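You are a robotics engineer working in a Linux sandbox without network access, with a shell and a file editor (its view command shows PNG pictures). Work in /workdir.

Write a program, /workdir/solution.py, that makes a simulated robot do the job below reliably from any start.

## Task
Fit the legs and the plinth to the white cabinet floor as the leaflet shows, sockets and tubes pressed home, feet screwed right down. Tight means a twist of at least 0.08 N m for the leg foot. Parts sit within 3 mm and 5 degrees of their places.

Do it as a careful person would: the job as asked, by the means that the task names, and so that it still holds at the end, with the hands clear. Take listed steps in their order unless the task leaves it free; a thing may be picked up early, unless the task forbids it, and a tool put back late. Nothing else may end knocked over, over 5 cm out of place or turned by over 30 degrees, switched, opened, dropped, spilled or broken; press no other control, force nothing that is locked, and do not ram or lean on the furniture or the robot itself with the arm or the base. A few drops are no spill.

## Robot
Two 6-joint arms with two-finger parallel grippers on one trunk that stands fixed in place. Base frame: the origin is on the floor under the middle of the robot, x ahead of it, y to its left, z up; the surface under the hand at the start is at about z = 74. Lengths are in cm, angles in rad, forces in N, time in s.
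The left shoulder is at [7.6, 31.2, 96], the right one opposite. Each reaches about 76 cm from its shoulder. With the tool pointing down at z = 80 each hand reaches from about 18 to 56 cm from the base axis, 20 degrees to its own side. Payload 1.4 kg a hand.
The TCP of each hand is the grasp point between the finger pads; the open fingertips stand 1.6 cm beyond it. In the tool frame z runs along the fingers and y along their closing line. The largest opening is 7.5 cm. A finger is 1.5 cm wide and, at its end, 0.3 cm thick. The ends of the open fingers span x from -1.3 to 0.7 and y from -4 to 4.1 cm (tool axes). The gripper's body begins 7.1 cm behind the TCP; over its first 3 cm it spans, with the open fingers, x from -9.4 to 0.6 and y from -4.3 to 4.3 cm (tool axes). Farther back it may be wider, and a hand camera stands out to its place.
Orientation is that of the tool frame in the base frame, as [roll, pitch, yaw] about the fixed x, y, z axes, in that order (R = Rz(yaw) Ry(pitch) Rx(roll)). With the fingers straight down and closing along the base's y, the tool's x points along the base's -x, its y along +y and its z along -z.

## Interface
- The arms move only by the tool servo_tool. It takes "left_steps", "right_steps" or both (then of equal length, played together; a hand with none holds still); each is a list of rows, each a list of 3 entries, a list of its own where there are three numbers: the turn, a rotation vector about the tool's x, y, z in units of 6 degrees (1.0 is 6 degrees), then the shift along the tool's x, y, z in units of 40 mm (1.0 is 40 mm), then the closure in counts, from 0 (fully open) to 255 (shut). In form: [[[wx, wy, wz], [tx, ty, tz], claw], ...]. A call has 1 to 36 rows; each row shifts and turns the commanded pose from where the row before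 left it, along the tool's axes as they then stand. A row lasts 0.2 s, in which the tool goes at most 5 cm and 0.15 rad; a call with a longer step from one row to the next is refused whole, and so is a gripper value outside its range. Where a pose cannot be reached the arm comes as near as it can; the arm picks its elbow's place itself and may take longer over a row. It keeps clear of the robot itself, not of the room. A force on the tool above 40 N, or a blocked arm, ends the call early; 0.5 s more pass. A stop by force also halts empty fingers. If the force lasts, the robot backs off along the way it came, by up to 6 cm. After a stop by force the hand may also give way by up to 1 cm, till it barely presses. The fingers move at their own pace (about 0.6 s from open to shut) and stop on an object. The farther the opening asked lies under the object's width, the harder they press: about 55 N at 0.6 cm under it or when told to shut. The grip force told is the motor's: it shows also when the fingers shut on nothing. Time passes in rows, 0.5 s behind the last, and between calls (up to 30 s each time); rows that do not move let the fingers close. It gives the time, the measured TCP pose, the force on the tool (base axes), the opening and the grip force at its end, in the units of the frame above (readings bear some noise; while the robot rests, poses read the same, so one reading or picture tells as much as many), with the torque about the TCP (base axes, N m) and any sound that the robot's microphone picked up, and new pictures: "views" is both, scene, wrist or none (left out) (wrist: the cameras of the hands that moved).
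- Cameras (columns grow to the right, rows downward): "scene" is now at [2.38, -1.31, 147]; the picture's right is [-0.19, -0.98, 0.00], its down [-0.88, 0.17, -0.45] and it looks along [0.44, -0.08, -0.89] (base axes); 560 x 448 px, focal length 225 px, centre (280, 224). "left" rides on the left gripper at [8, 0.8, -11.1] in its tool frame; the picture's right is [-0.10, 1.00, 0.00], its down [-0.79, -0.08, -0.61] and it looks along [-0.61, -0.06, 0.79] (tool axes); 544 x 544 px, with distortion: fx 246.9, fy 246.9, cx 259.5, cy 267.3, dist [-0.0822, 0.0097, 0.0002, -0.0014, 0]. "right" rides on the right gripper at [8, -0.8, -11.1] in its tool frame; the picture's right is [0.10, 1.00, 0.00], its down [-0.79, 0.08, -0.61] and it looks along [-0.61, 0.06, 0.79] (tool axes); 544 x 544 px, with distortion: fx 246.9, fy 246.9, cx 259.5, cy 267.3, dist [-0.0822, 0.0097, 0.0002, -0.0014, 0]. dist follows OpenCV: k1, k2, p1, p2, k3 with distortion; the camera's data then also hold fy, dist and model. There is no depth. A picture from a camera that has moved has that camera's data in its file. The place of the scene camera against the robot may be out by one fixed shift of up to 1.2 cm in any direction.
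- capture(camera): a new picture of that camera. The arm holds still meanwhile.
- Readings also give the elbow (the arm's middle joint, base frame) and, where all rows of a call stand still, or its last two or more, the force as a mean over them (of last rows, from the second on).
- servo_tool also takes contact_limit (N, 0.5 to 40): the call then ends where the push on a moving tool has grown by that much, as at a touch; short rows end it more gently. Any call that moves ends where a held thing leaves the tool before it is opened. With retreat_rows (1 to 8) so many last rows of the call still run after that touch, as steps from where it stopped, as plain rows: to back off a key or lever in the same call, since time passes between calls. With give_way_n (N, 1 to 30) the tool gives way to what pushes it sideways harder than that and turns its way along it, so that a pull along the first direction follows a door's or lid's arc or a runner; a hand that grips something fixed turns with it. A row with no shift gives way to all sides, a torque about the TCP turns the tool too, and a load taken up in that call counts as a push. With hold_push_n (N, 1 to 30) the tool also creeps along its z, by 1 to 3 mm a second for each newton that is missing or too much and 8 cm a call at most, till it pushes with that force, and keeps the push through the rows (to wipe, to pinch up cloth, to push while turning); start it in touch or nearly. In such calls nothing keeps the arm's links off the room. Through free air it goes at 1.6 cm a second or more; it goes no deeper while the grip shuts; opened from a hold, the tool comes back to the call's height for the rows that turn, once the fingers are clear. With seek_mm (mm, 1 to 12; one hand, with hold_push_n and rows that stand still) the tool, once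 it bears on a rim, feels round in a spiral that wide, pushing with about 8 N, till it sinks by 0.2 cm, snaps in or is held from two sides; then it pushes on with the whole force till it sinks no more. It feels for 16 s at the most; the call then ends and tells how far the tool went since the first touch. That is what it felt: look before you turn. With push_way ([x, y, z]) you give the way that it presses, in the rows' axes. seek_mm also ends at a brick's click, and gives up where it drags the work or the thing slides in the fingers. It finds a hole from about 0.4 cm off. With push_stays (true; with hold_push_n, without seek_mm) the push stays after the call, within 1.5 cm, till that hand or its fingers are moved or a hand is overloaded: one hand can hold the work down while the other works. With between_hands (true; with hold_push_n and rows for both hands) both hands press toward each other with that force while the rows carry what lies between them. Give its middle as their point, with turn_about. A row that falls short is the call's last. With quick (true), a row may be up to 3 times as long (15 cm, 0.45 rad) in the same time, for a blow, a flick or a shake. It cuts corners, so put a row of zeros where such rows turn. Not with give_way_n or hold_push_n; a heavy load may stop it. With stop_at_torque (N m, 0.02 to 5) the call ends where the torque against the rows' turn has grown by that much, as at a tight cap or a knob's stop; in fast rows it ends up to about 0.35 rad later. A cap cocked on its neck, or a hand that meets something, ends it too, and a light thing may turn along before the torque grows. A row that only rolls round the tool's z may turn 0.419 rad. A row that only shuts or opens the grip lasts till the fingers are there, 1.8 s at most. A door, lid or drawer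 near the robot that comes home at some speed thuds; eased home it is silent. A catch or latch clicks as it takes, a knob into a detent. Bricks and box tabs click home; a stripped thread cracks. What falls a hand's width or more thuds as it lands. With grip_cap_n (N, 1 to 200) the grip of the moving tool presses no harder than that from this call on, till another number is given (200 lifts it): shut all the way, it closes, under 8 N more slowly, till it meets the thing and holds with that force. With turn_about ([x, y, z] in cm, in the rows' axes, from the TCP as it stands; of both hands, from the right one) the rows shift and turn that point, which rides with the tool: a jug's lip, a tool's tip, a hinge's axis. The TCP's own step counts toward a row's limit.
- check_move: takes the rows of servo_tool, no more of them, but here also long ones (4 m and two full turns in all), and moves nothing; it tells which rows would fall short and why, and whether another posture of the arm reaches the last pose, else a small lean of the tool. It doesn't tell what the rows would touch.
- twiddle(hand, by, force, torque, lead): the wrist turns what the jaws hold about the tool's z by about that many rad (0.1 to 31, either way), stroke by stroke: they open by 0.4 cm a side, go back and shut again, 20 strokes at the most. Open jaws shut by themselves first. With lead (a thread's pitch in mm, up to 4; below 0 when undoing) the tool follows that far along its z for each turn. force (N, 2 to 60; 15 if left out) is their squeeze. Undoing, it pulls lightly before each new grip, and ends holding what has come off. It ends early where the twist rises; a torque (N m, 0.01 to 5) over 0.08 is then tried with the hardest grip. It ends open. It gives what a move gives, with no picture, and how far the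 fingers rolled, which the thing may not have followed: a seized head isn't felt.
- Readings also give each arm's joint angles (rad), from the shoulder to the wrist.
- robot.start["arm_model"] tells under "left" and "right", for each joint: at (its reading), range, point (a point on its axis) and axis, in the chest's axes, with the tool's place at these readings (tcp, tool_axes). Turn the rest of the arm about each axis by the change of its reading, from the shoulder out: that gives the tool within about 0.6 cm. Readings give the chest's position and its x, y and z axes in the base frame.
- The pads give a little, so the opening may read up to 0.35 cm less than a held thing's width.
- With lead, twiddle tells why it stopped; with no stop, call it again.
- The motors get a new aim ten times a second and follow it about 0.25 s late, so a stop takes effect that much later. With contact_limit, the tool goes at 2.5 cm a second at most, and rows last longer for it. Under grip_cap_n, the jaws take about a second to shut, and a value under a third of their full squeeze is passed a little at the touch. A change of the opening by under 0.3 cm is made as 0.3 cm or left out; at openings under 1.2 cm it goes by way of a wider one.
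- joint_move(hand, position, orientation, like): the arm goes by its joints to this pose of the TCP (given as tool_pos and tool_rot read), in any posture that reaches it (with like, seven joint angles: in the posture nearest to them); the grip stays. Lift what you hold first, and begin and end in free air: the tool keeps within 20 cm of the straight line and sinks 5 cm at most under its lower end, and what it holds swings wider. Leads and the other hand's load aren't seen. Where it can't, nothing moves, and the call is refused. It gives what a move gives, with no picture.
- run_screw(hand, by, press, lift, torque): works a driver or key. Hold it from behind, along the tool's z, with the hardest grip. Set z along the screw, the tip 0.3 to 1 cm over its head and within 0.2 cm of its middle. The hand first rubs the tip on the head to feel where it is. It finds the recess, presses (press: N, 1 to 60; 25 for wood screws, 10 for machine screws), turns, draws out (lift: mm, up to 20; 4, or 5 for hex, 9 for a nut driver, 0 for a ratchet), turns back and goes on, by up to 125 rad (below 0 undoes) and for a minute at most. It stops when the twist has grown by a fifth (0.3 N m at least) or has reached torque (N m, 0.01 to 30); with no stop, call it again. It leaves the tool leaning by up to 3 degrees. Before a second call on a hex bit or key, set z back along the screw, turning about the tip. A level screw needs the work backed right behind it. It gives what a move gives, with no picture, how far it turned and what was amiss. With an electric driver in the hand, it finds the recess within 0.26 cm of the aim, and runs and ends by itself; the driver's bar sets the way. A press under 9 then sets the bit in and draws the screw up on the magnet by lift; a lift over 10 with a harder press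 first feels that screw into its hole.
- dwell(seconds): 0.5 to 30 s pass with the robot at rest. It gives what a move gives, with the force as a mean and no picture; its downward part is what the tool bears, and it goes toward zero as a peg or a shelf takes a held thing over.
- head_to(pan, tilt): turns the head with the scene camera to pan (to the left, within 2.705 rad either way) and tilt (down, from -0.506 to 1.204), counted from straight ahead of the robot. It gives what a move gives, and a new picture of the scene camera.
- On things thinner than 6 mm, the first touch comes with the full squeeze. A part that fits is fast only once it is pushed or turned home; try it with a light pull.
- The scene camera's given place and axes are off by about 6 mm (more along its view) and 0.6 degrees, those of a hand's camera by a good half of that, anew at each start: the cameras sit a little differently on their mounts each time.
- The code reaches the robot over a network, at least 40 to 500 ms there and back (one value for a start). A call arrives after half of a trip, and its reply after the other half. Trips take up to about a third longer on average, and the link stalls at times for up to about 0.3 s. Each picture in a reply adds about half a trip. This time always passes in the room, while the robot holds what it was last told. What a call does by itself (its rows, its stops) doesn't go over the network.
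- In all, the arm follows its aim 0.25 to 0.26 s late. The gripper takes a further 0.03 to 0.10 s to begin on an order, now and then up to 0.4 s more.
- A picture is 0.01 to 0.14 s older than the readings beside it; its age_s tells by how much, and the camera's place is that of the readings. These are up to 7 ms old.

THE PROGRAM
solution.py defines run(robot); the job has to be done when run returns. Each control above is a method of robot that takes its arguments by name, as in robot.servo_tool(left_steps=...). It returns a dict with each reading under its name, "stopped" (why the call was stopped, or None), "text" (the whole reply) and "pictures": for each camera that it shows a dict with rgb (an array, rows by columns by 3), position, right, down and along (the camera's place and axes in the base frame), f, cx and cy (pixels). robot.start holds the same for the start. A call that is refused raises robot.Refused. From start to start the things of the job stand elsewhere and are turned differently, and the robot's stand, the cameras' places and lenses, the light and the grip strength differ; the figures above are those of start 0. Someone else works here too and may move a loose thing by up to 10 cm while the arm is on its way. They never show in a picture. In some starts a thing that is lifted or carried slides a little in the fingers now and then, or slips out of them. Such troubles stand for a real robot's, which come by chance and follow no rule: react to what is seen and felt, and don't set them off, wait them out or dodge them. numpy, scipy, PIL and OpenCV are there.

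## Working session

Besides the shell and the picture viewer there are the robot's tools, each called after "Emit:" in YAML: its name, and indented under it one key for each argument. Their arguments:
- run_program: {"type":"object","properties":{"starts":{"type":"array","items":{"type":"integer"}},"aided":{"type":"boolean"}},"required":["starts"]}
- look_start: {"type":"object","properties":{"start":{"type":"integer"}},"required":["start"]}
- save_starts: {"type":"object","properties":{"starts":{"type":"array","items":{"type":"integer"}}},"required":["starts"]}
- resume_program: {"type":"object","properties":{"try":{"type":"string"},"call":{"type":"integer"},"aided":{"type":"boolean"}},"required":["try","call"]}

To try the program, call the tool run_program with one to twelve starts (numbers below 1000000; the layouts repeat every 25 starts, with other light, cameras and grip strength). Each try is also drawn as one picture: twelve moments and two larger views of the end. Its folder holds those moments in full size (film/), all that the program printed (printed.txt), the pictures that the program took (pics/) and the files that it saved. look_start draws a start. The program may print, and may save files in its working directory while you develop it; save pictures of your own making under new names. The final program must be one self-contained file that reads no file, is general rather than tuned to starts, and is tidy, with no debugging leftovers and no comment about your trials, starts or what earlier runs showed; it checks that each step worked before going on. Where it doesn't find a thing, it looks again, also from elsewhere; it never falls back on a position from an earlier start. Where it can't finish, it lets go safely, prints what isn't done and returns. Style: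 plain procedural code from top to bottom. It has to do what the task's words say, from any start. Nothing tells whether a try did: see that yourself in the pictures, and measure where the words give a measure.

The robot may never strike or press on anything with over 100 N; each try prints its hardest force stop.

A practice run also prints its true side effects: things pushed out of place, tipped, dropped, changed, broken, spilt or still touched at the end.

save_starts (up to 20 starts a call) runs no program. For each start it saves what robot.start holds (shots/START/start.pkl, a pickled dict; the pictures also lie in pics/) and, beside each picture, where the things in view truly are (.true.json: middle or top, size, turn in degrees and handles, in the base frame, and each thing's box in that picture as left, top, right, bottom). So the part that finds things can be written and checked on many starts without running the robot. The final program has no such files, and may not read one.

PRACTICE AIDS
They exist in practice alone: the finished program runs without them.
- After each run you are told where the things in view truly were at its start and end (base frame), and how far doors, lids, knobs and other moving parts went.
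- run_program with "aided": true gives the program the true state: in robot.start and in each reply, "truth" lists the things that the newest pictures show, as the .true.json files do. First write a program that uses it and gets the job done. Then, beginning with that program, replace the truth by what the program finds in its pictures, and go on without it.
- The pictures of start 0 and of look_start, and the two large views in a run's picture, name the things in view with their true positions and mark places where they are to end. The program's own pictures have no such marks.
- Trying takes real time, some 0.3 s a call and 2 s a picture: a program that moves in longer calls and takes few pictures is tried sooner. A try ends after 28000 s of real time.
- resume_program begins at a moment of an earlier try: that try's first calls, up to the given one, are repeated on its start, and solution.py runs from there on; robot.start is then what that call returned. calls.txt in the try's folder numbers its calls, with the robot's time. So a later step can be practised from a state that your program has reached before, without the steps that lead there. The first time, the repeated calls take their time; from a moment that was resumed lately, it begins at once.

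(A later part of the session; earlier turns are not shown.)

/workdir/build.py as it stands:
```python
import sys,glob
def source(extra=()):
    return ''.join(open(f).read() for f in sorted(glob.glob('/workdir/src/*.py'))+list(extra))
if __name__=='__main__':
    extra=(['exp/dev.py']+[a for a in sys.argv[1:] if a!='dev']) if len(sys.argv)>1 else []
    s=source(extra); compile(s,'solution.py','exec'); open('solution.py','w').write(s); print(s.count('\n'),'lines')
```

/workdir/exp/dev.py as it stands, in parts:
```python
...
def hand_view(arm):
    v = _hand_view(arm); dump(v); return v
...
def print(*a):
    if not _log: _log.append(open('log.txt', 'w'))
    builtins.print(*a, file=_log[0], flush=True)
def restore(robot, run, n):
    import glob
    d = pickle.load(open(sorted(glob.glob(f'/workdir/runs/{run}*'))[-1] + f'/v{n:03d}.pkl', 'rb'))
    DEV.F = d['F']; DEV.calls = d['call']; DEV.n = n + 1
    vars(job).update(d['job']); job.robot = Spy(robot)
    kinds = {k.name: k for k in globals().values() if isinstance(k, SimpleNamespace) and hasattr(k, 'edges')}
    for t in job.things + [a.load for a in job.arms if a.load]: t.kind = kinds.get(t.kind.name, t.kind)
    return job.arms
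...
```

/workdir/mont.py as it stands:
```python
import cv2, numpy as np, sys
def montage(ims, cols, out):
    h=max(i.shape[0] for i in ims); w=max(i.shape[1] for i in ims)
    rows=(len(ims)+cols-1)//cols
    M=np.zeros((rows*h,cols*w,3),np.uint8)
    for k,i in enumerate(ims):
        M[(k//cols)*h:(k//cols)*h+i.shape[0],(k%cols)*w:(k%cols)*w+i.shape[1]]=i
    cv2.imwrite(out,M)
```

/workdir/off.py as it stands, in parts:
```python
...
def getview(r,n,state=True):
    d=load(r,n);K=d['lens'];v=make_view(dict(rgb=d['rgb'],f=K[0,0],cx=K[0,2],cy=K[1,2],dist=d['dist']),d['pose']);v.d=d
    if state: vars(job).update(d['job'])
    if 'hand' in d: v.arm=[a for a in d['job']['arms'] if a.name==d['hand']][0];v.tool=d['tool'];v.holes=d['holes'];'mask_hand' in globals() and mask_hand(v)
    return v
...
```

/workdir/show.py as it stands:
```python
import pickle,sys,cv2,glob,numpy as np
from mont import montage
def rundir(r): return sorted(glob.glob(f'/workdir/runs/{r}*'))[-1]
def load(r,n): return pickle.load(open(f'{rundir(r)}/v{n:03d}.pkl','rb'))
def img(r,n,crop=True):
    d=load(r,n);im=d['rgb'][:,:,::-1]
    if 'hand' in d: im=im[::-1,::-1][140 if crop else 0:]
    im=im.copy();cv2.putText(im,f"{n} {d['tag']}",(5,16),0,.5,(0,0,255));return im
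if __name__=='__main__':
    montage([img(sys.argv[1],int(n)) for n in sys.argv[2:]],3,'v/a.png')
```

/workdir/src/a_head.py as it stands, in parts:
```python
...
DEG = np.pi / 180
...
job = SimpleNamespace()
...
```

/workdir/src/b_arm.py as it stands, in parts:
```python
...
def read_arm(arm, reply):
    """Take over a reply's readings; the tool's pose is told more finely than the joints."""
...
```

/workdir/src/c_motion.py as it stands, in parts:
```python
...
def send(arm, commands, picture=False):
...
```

View /workdir/v/a.png

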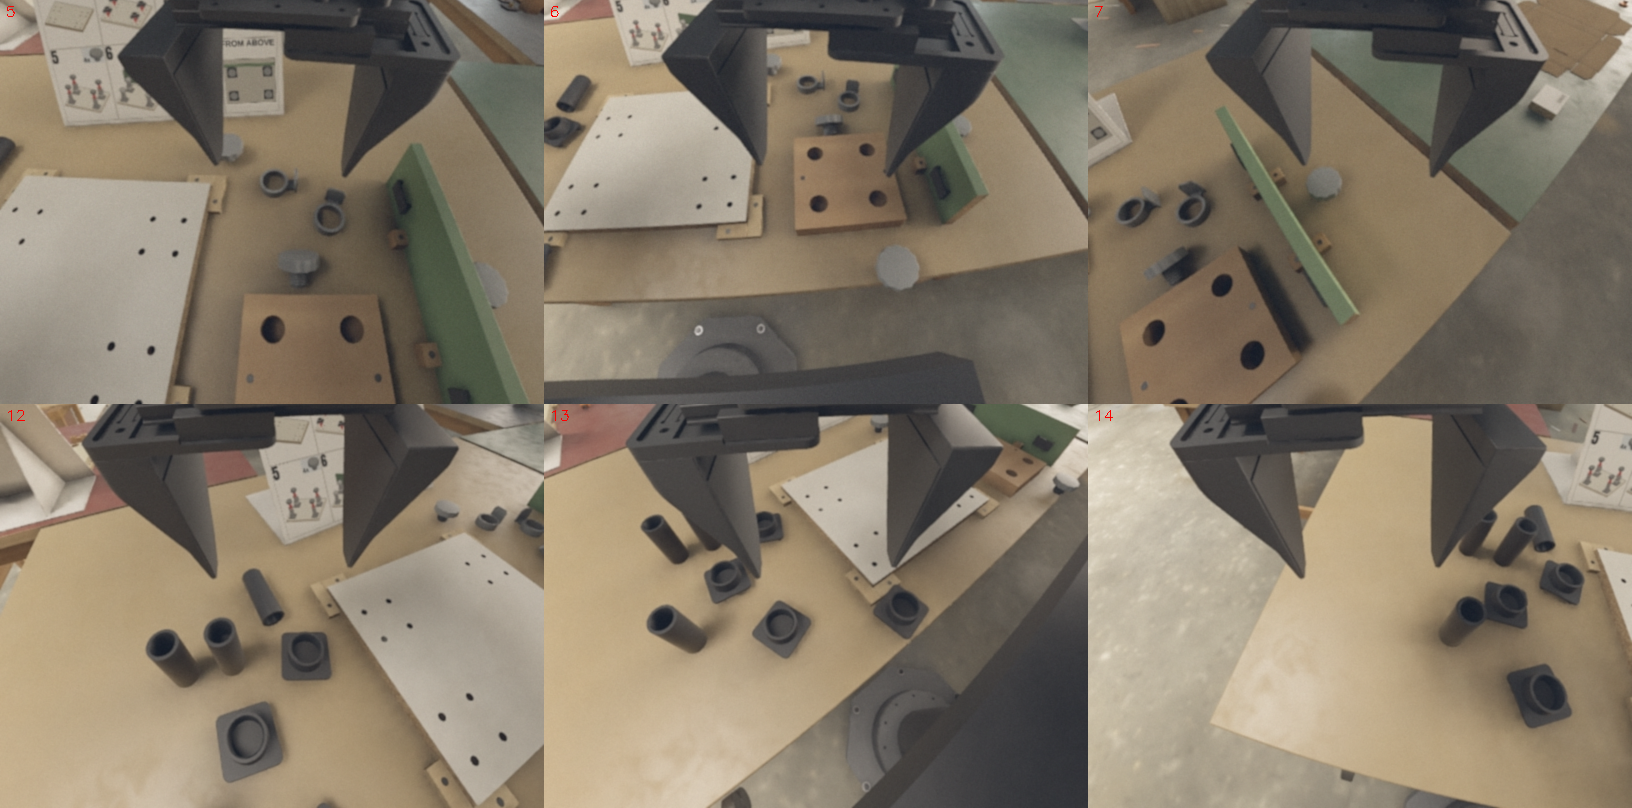

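```bash
cd /workdir && cat > t.py <<'E'
from off import *
for n in (11,12,13):
    v=getview('015_start13',n);a=v.arm;print(a.command.round(3),a.motor.round(3),a.reply['left_force'],a.reply['left_moment'],a.reply['clock'],a.reply['left_joint angles'],a.reply['text'][-60:].replace('\n','|'))
montage([img('015_start13',n) for n in (11,12,13)],3,'v/a.png')
E
python3 t.py
```

```text
[-0.94  0.36  0.3   0.06  0.02  0.03] [-0.95  0.4   0.29  0.07  0.    0.05] [4.4, -8.6, -0.7] [0.1, 0.09, -0.11] 43.2 [0.949, 0.394, 0.0, 1.859, 0.072, 1.573, -0.045]  1.0, 0.0], [0.0, 0.0, 1.0]]|head pan, tilt: [-0.243, 1.131]
[-0.42  0.96 -1.07  1.47 -0.    0.07] [-0.42  0.92 -1.03  1.28 -0.01  0.07] [-17.3, 7.7, -9.7] [-0.61, -1.11, -0.07] 46.5 [0.424, 0.916, 0.0, 0.541, 1.283, 1.559, -0.07]  1.0, 0.0], [0.0, 0.0, 1.0]]|head pan, tilt: [-0.243, 1.131]
[-0.74  0.2   0.07  1.17  0.01  0.04] [-0.73  0.23  0.05  1.18 -0.    0.04] [6.8, -5.3, 3.7] [0.01, 0.17, -0.01] 49.8 [0.73, 0.229, 0.0, 1.62, 1.183, 1.571, -0.044]  1.0, 0.0], [0.0, 0.0, 1.0]]|head pan, tilt: [-0.243, 1.131]
```

View /workdir/v/a.png

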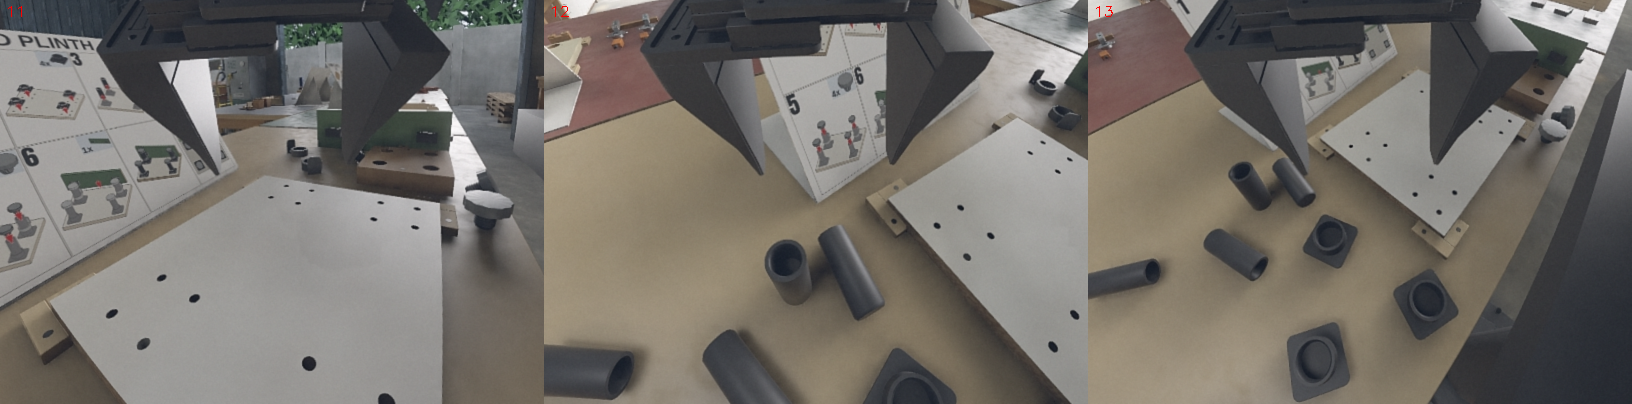

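```bash
cd /workdir && python3 -c "
from show import *
print([(n,load('015_start13',n)['call']) for n in range(10,14)])"; cat > exp/e11.py <<'E'
def run(robot):
    L,R=restore(robot,'015_start13',12)
    for k in range(4):
        r=job.robot.dwell(seconds=.5);read_arm(L,r);print(r['clock'],L.command.round(3),L.motor.round(3),r['left_force'],r['left_moment'])
    v=hand_view(L);print(v.holes)
E
python3 build.py exp/boot.py exp/man2.py exp/e11.py
```

```text
[(10, 11), (11, 12), (12, 13), (13, 14)]
1062 lines
```

Emit:
resume_program:
  try: "015_start13"
  call: 13
  aided: true

```text
start 13: the program ran to its end; ended at 53 s after 5 calls; force stops 0; side effects: none; picture: runs/016_start13/film.png
truly, at the start (base frame, cm): plinth clip middle [48.2, -39.0, 75.7], turned 35.0 degrees; plinth clip middle [55.7, -47.3, 75.7], turned -112.0 degrees; plinth board middle [39.0, -55.6, 78.9], turned -180.0 degrees; leg socket middle [23.8, 8.8, 75.6], turned -20.0 degrees; leg tube middle [48.2, 9.6, 75.6], turned 174.0 degrees; leg foot middle [21.7, -28.6, 75.7], turned 171.0 degrees; leg socket middle [29.7, 33.1, 75.6], turned -32.0 degrees; leg tube middle [49.9, 14.9, 78.2], turned -95.0 degrees; leg foot middle [41.3, -46.2, 75.7], turned 19.0 degrees; leg socket middle [37.4, 11.4, 75.6], turned -160.0 degrees; leg tube middle [44.9, 21.5, 75.6], turned 18.0 degrees; leg foot middle [21.3, -35.4, 75.7], turned -160.0 degrees; leg socket middle [28.8, 20.9, 75.6], turned 151.0 degrees; leg tube middle [52.6, 34.3, 75.6], turned 60.0 degrees; leg foot middle [25.3, -62.3, 75.7], turned 9.0 degrees; cabinet floor middle [39.5, -14.0, 74.9], turned -90.0 degrees
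truly, at the end (base frame, cm): plinth clip middle [48.2, -39.0, 75.7], turned 35.0 degrees; plinth clip middle [55.7, -47.3, 75.7], turned -112.0 degrees; plinth board middle [39.0, -55.6, 78.9], turned -180.0 degrees; leg socket middle [23.8, 8.8, 75.6], turned -20.0 degrees; leg tube middle [48.2, 9.6, 75.6], turned 174.0 degrees; leg foot middle [21.7, -28.6, 75.7], turned 171.0 degrees; leg socket middle [29.7, 33.1, 75.6], turned -32.0 degrees; leg tube middle [49.9, 14.9, 78.2], turned -95.0 degrees; leg foot middle [41.3, -46.2, 75.7], turned 19.0 degrees; leg socket middle [37.4, 11.4, 75.6], turned -160.0 degrees; leg tube middle [44.9, 21.5, 75.6], turned 18.0 degrees; leg foot middle [21.3, -35.4, 75.7], turned -160.0 degrees; leg socket middle [28.8, 20.9, 75.6], turned 151.0 degrees; leg foot middle [25.3, -62.3, 75.7], turned 9.0 degrees; leaflet middle [69.2, -11.4, 87.3], turned -83.0 degrees; cabinet floor middle [39.5, -14.0, 74.9], turned -90.0 degrees
```

```bash
cd /workdir && cat runs/016*/log.txt; ls runs/016*/film
```

```text
47.8 [-0.42  0.96 -1.07  1.47 -0.    0.07] [-0.42  0.92 -1.03  1.28 -0.01  0.07] [-16.9, 6.6, -8.8] [-0.62, -1.08, -0.05]
49.0 [-0.42  0.96 -1.07  1.47 -0.    0.07] [-0.42  0.92 -1.04  1.28 -0.01  0.07] [-16.7, 6.9, -8.7] [-0.64, -1.11, -0.05]
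50.3 [-0.42  0.96 -1.07  1.47 -0.    0.07] [-0.42  0.92 -1.04  1.28 -0.01  0.07] [-14.7, 6.2, -8.9] [-0.57, -1.1, -0.02]
51.5 [-0.42  0.96 -1.07  1.47 -0.    0.07] [-0.42  0.92 -1.04  1.28 -0.01  0.07] [-15.1, 5.9, -8.0] [-0.61, -1.12, -0.05]
8
00_0s.png
01_7s.png
02_12s.png
03_12s.png
04_20s.png
05_26s.png
06_31s.png
07_39s.png
08_46s.png
09_46s.png
10_52s.png
11_53s.png
```

```bash
cd /workdir && cat > t.py <<'E'
from off import *
for s in (4,6,8,9,13,16,19,20):
    j=load(f'015_start{s}',15)['job']
    print(s,*[(a.errors[:6]/DEG).round(1) for a in j['arms']],max(load(f'015_start{s}',n)['job']['arms'][n<8].q[3] for n in range(1,15)).round(2))
st=pickle.load(open('shots/13/start.pkl','rb'));print([j['range'] for j in st['arm_model']['left']['joints']] if 'joints' in st['arm_model']['left'] else str(st['arm_model']['left'])[:600])
E
python3 t.py
```

```text
4 [ 0.   0.3 -0.2 -0.5  1.5 -0.1] [ 0.2 -0.4  0.   2.6 -2.   0.3] 1.45
6 [ 0.1  0.4 -0.3 -1.7 -0.   1.5] [ 0.2 -0.1 -0.   0.3 -1.7 -0.6] 1.45
8 [ 0.2  0.2 -0.2 -1.4  0.4 -1. ] [ 0.1  0.1  0.   2.4  1.1 -5. ] 1.44
9 [ 0.1  0.4 -0.3  0.1 -0.2  0.6] [ 0.   0.1 -0.5 -1.8  0.6  2.7] 1.44
13 [ 0.   0.2  0.2  5.6 -0.5 -3.1] [ 0.2 -0.2  0.1  2.  -1.4  0.7] 1.44
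16 [-0.1  0.3 -0.5  1.7 -0.4  3.6] [ 0.   0.  -0.5 -3.  -2.5  1. ] 1.51
19 [-0.1  0.2 -0.7  3.   0.1  0.4] [-0.   0.1 -0.2 -2.3 -2.7  4.8] 1.49
20 [-0.3  0.5 -0.1  1.   2.5  0. ] [-0.1 -0.  -0.1 -1.9 -1.5 -3.8] 1.45
{'at': [0.51714, 0.22846, 0.0, 1.6455, 1.24564, 1.55282, 0.50789], 'range': [[-2.58309, 3.01942], [-1.53589, 2.05949], [0.0, 0.0], [0.03491, 3.05433], [-1.53589, 1.53589], [0.03491, 3.10669], [-2.05949, 2.05949]], 'point': [[6.0, 30.0, -4.09], [7.74, 29.01, 0.0], [7.74, 29.01, 0.0], [12.93, 26.05, 25.71], [34.81, 13.61, 24.13], [38.39, 11.58, 16.82], [34.99, 13.43, 13.2]], 'axis': [[0.0, 0.0, -1.0], [0.4944, 0.8692, 0.0], [0.0, 0.0, 0.0], [0.4944, 0.8692, 0.0], [0.4944, 0.8692, 0.0], [0.869, -0.4943, 0.0221], [-0.0104, 0.0265, 0.9996]], 'slides': [False, False, False, False, False, False, Fals
```

View /workdir/runs/016_start13/film/10_52s.png

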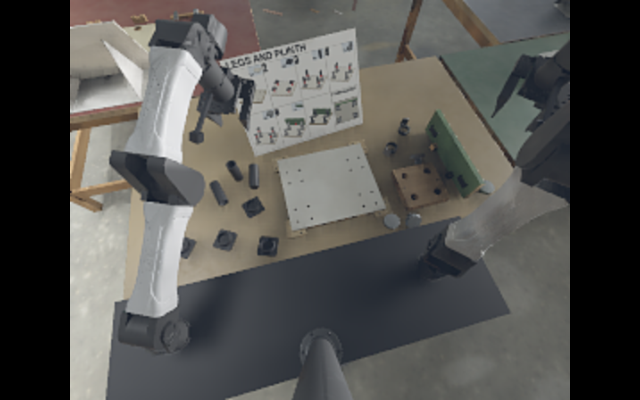

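```bash
cd /workdir && cat > exp/e11.py <<'E'
def run(robot):
    L,R=restore(robot,'015_start13',12)
    c=L.command.copy()
    for j2,j3,j4 in [(.96,-1.07,1.47),(.96,-1.07,1.4),(.96,-1.07,1.3),(.96,-1.07,1.2),(.96,-1.07,1.35),(.96,-1.07,1.5),(.85,-.85,1.5),(.6,-.5,1.5),(.6,-.5,1.2),(.6,-.5,1.5)]:
        c[1:4]=j2,j3,j4
        send(L,list(np.linspace(L.command,c,5))+[c]*2);r=L.reply;print(L.command[1:4].round(3),L.motor[1:4].round(3),r['left_force'],r['left_moment'])
E
python3 build.py exp/boot.py exp/man2.py exp/e11.py
```

```text
1063 lines
```

Emit:
resume_program:
  try: "015_start13"
  call: 13
  aided: true

```text
start 13: the program ran to its end; ended at 68 s after 10 calls; force stops 0; side effects: none; picture: runs/017_start13/film.png
truly, at the start (base frame, cm): plinth clip middle [48.2, -39.0, 75.7], turned 35.0 degrees; plinth clip middle [55.7, -47.3, 75.7], turned -112.0 degrees; plinth board middle [39.0, -55.6, 78.9], turned -180.0 degrees; leg socket middle [23.8, 8.8, 75.6], turned -20.0 degrees; leg tube middle [48.2, 9.6, 75.6], turned 174.0 degrees; leg foot middle [21.7, -28.6, 75.7], turned 171.0 degrees; leg socket middle [29.7, 33.1, 75.6], turned -32.0 degrees; leg tube middle [49.9, 14.9, 78.2], turned -95.0 degrees; leg foot middle [41.3, -46.2, 75.7], turned 19.0 degrees; leg socket middle [37.4, 11.4, 75.6], turned -160.0 degrees; leg tube middle [44.9, 21.5, 75.6], turned 18.0 degrees; leg foot middle [21.3, -35.4, 75.7], turned -160.0 degrees; leg socket middle [28.8, 20.9, 75.6], turned 151.0 degrees; leg tube middle [52.6, 34.3, 75.6], turned 60.0 degrees; leg foot middle [25.3, -62.3, 75.7], turned 9.0 degrees; cabinet floor middle [39.5, -14.0, 74.9], turned -90.0 degrees
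truly, at the end (base frame, cm): plinth clip middle [48.2, -39.0, 75.7], turned 35.0 degrees; plinth clip middle [55.7, -47.3, 75.7], turned -112.0 degrees; plinth board middle [39.0, -55.6, 78.9], turned -180.0 degrees; leg socket middle [23.8, 8.8, 75.6], turned -20.0 degrees; leg tube middle [48.2, 9.6, 75.6], turned 174.0 degrees; leg foot middle [21.7, -28.6, 75.7], turned 171.0 degrees; leg socket middle [29.7, 33.1, 75.6], turned -32.0 degrees; leg tube middle [49.9, 14.9, 78.2], turned -95.0 degrees; leg foot middle [41.3, -46.2, 75.7], turned 19.0 degrees; leg socket middle [37.4, 11.4, 75.6], turned -160.0 degrees; leg tube middle [44.9, 21.5, 75.6], turned 18.0 degrees; leg foot middle [21.3, -35.4, 75.7], turned -160.0 degrees; leg socket middle [28.8, 20.9, 75.6], turned 151.0 degrees; leg tube middle [52.6, 34.3, 75.6], turned 60.0 degrees; leg foot middle [25.3, -62.3, 75.7], turned 9.0 degrees; cabinet floor middle [39.5, -14.0, 74.9], turned -90.0 degrees
```

```bash
cd /workdir && cat runs/017*/log.txt
```

```text
[ 0.96 -1.07  1.47] [ 0.92 -1.03  1.28] [-17.3, 6.7, -8.8] [-0.59, -1.07, -0.05]
[ 0.96 -1.07  1.4 ] [ 0.94 -1.07  1.25] [-19.3, 8.3, -9.7] [-0.59, -1.02, -0.06]
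[ 0.96 -1.07  1.3 ] [ 0.97 -1.07  1.27] [8.1, -3.6, 2.2] [-0.09, -0.08, -0.06]
[ 0.96 -1.07  1.2 ] [ 0.95 -1.07  1.22] [-11.3, 5.1, -4.2] [-0.03, 0.03, -0.01]
[ 0.96 -1.07  1.35] [ 0.97 -1.02  1.28] [-0.9, 0.6, -4.4] [-0.18, -0.28, -0.04]
[ 0.96 -1.07  1.5 ] [ 0.96 -1.05  1.29] [0.8, -0.1, -3.6] [-0.6, -1.19, -0.04]
[ 0.85 -0.85  1.5 ] [ 0.88 -0.85  1.37] [12.6, -5.6, 0.0] [-0.43, -0.66, -0.02]
[ 0.6 -0.5  1.5] [ 0.63 -0.5   1.44] [10.6, -4.7, 1.7] [-0.24, -0.28, 0.03]
[ 0.6 -0.5  1.2] [ 0.63 -0.5   1.22] [9.9, -6.3, 3.2] [0.05, 0.13, 0.03]
[ 0.6 -0.5  1.5] [ 0.62 -0.5   1.44] [6.9, -4.0, -0.8] [-0.26, -0.35, 0.03]
```

```bash
cd /workdir && ls -la . src exp runs && wc -l src/*.py exp/*.py
```

```text
.:
total 124
drwxr-xr-x  9 agent agent  4096 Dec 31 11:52 .
drwxr-xr-x 22 root  root   4096 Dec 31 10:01 ..
-rw-r--r--  1 agent agent   367 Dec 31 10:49 build.py
drwxr-xr-x  2 agent agent  4096 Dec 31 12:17 exp
-rw-r--r--  1 agent agent   336 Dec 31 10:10 mont.py
-rw-r--r--  1 agent agent  1986 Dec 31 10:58 off.py
drwxr-xr-x  2 agent agent  4096 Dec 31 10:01 pics
-rw-r--r--  1 agent agent  1154 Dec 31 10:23 plot.py
drwxr-xr-x 26 agent agent  4096 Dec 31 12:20 runs
drwxr-xr-x 27 agent agent  4096 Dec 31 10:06 shots
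-rw-r--r--  1 agent agent   506 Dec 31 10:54 show.py
-rw-r--r--  1 agent agent  1384 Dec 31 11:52 simplan.py
-rw-r--r--  1 agent agent 51147 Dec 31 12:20 solution.py
drwxr-xr-x  2 agent agent  4096 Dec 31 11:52 src
drwxr-xr-x  3 agent agent  4096 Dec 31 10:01 start0
-rw-r--r--  1 agent agent   425 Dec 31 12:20 t.py
drwxr-xr-x  2 agent agent  4096 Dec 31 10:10 v
-rw-r--r--  1 agent agent   351 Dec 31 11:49 zv.py

exp:
total 80
drwxr-xr-x 2 agent agent 4096 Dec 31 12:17 .
drwxr-xr-x 9 agent agent 4096 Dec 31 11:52 ..
-rw-r--r-- 1 agent agent 1538 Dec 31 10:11 base0.py
-rw-r--r-- 1 agent agent 2747 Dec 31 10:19 base1.py
-rw-r--r-- 1 agent agent 1340 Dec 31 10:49 boot.py
-rw-r--r-- 1 agent agent 3163 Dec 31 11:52 dev.py
-rw-r--r-- 1 agent agent 1415 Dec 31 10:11 e1.py
-rw-r--r-- 1 agent agent  236 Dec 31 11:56 e10.py
-rw-r--r-- 1 agent agent  429 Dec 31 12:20 e11.py
-rw-r--r-- 1 agent agent  905 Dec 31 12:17 e12.py
-rw-r--r-- 1 agent agent  468 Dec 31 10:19 e2.py
-rw-r--r-- 1 agent agent 1226 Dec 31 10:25 e3.py
-rw-r--r-- 1 agent agent 2372 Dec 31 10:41 e4.py
-rw-r--r-- 1 agent agent 1450 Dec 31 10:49 e5.py
-rw-r--r-- 1 agent agent 1180 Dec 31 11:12 e6.py
-rw-r--r-- 1 agent agent 1632 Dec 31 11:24 e7.py
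-rw-r--r-- 1 agent agent  737 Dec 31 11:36 e8.py
-rw-r--r-- 1 agent agent 1864 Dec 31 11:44 e9.py
-rw-r--r-- 1 agent agent 1599 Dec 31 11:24 man.py
-rw-r--r-- 1 agent agent 4051 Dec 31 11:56 man2.py

runs:
total 104
drwxr-xr-x 26 agent agent 4096 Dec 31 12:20 .
drwxr-xr-x  9 agent agent 4096 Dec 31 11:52 ..
drwxr-xr-x  4 agent agent 4096 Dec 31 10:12 003_start0
drwxr-xr-x  4 agent agent 4096 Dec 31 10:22 004_start0
drwxr-xr-x  4 agent agent 4096 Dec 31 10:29 005_start0
drwxr-xr-x  4 agent agent 4096 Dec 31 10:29 005_start10
drwxr-xr-x  4 agent agent 4096 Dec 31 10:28 005_start8
drwxr-xr-x  4 agent agent 4096 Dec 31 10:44 006_start10
drwxr-xr-x  4 agent agent 4096 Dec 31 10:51 007_start10
drwxr-xr-x  4 agent agent 4096 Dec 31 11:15 008_start10
drwxr-xr-x  4 agent agent 4096 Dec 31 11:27 009_start10
drwxr-xr-x  4 agent agent 4096 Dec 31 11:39 010_start10
drwxr-xr-x  4 agent agent 4096 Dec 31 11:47 011_start10
drwxr-xr-x  4 agent agent 4096 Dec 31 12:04 012_start10
drwxr-xr-x  4 agent agent 4096 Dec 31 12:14 013_start10
drwxr-xr-x  4 agent agent 4096 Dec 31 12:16 014_start10
drwxr-xr-x  4 agent agent 4096 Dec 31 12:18 015_start13
drwxr-xr-x  4 agent agent 4096 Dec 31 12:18 015_start16
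drwxr-xr-x  4 agent agent 4096 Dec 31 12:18 015_start19
drwxr-xr-x  4 agent agent 4096 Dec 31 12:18 015_start20
drwxr-xr-x  4 agent agent 4096 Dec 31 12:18 015_start4
drwxr-xr-x  4 agent agent 4096 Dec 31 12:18 015_start6
drwxr-xr-x  4 agent agent 4096 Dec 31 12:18 015_start8
drwxr-xr-x  4 agent agent 4096 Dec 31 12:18 015_start9
drwxr-xr-x  4 agent agent 4096 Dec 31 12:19 016_start13
drwxr-xr-x  4 agent agent 4096 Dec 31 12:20 017_start13

src:
total 64
drwxr-xr-x 2 agent agent 4096 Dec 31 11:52 .
drwxr-xr-x 9 agent agent 4096 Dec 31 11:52 ..
-rw-r--r-- 1 agent agent 2043 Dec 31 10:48 a_head.py
-rw-r--r-- 1 agent agent 5788 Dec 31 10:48 b_arm.py
-rw-r--r-- 1 agent agent 4896 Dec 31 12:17 c_motion.py
-rw-r--r-- 1 agent agent 8056 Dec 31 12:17 d_parts.py
-rw-r--r-- 1 agent agent 8061 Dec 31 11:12 e_camera.py
-rw-r--r-- 1 agent agent 4222 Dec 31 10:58 f_fit.py
-rw-r--r-- 1 agent agent 9098 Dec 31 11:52 h_plan.py
   79 src/a_head.py
  133 src/b_arm.py
  118 src/c_motion.py
  162 src/d_parts.py
  166 src/e_camera.py
   77 src/f_fit.py
  179 src/h_plan.py
   39 exp/base0.py
   58 exp/base1.py
   21 exp/boot.py
   64 exp/dev.py
   33 exp/e1.py
    5 exp/e10.py
    6 exp/e11.py
   13 exp/e12.py
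   12 exp/e2.py
   25 exp/e3.py
   41 exp/e4.py
   33 exp/e5.py
   19 exp/e6.py
   27 exp/e7.py
   12 exp/e8.py
   29 exp/e9.py
   25 exp/man.py
   58 exp/man2.py
 1434 total
```

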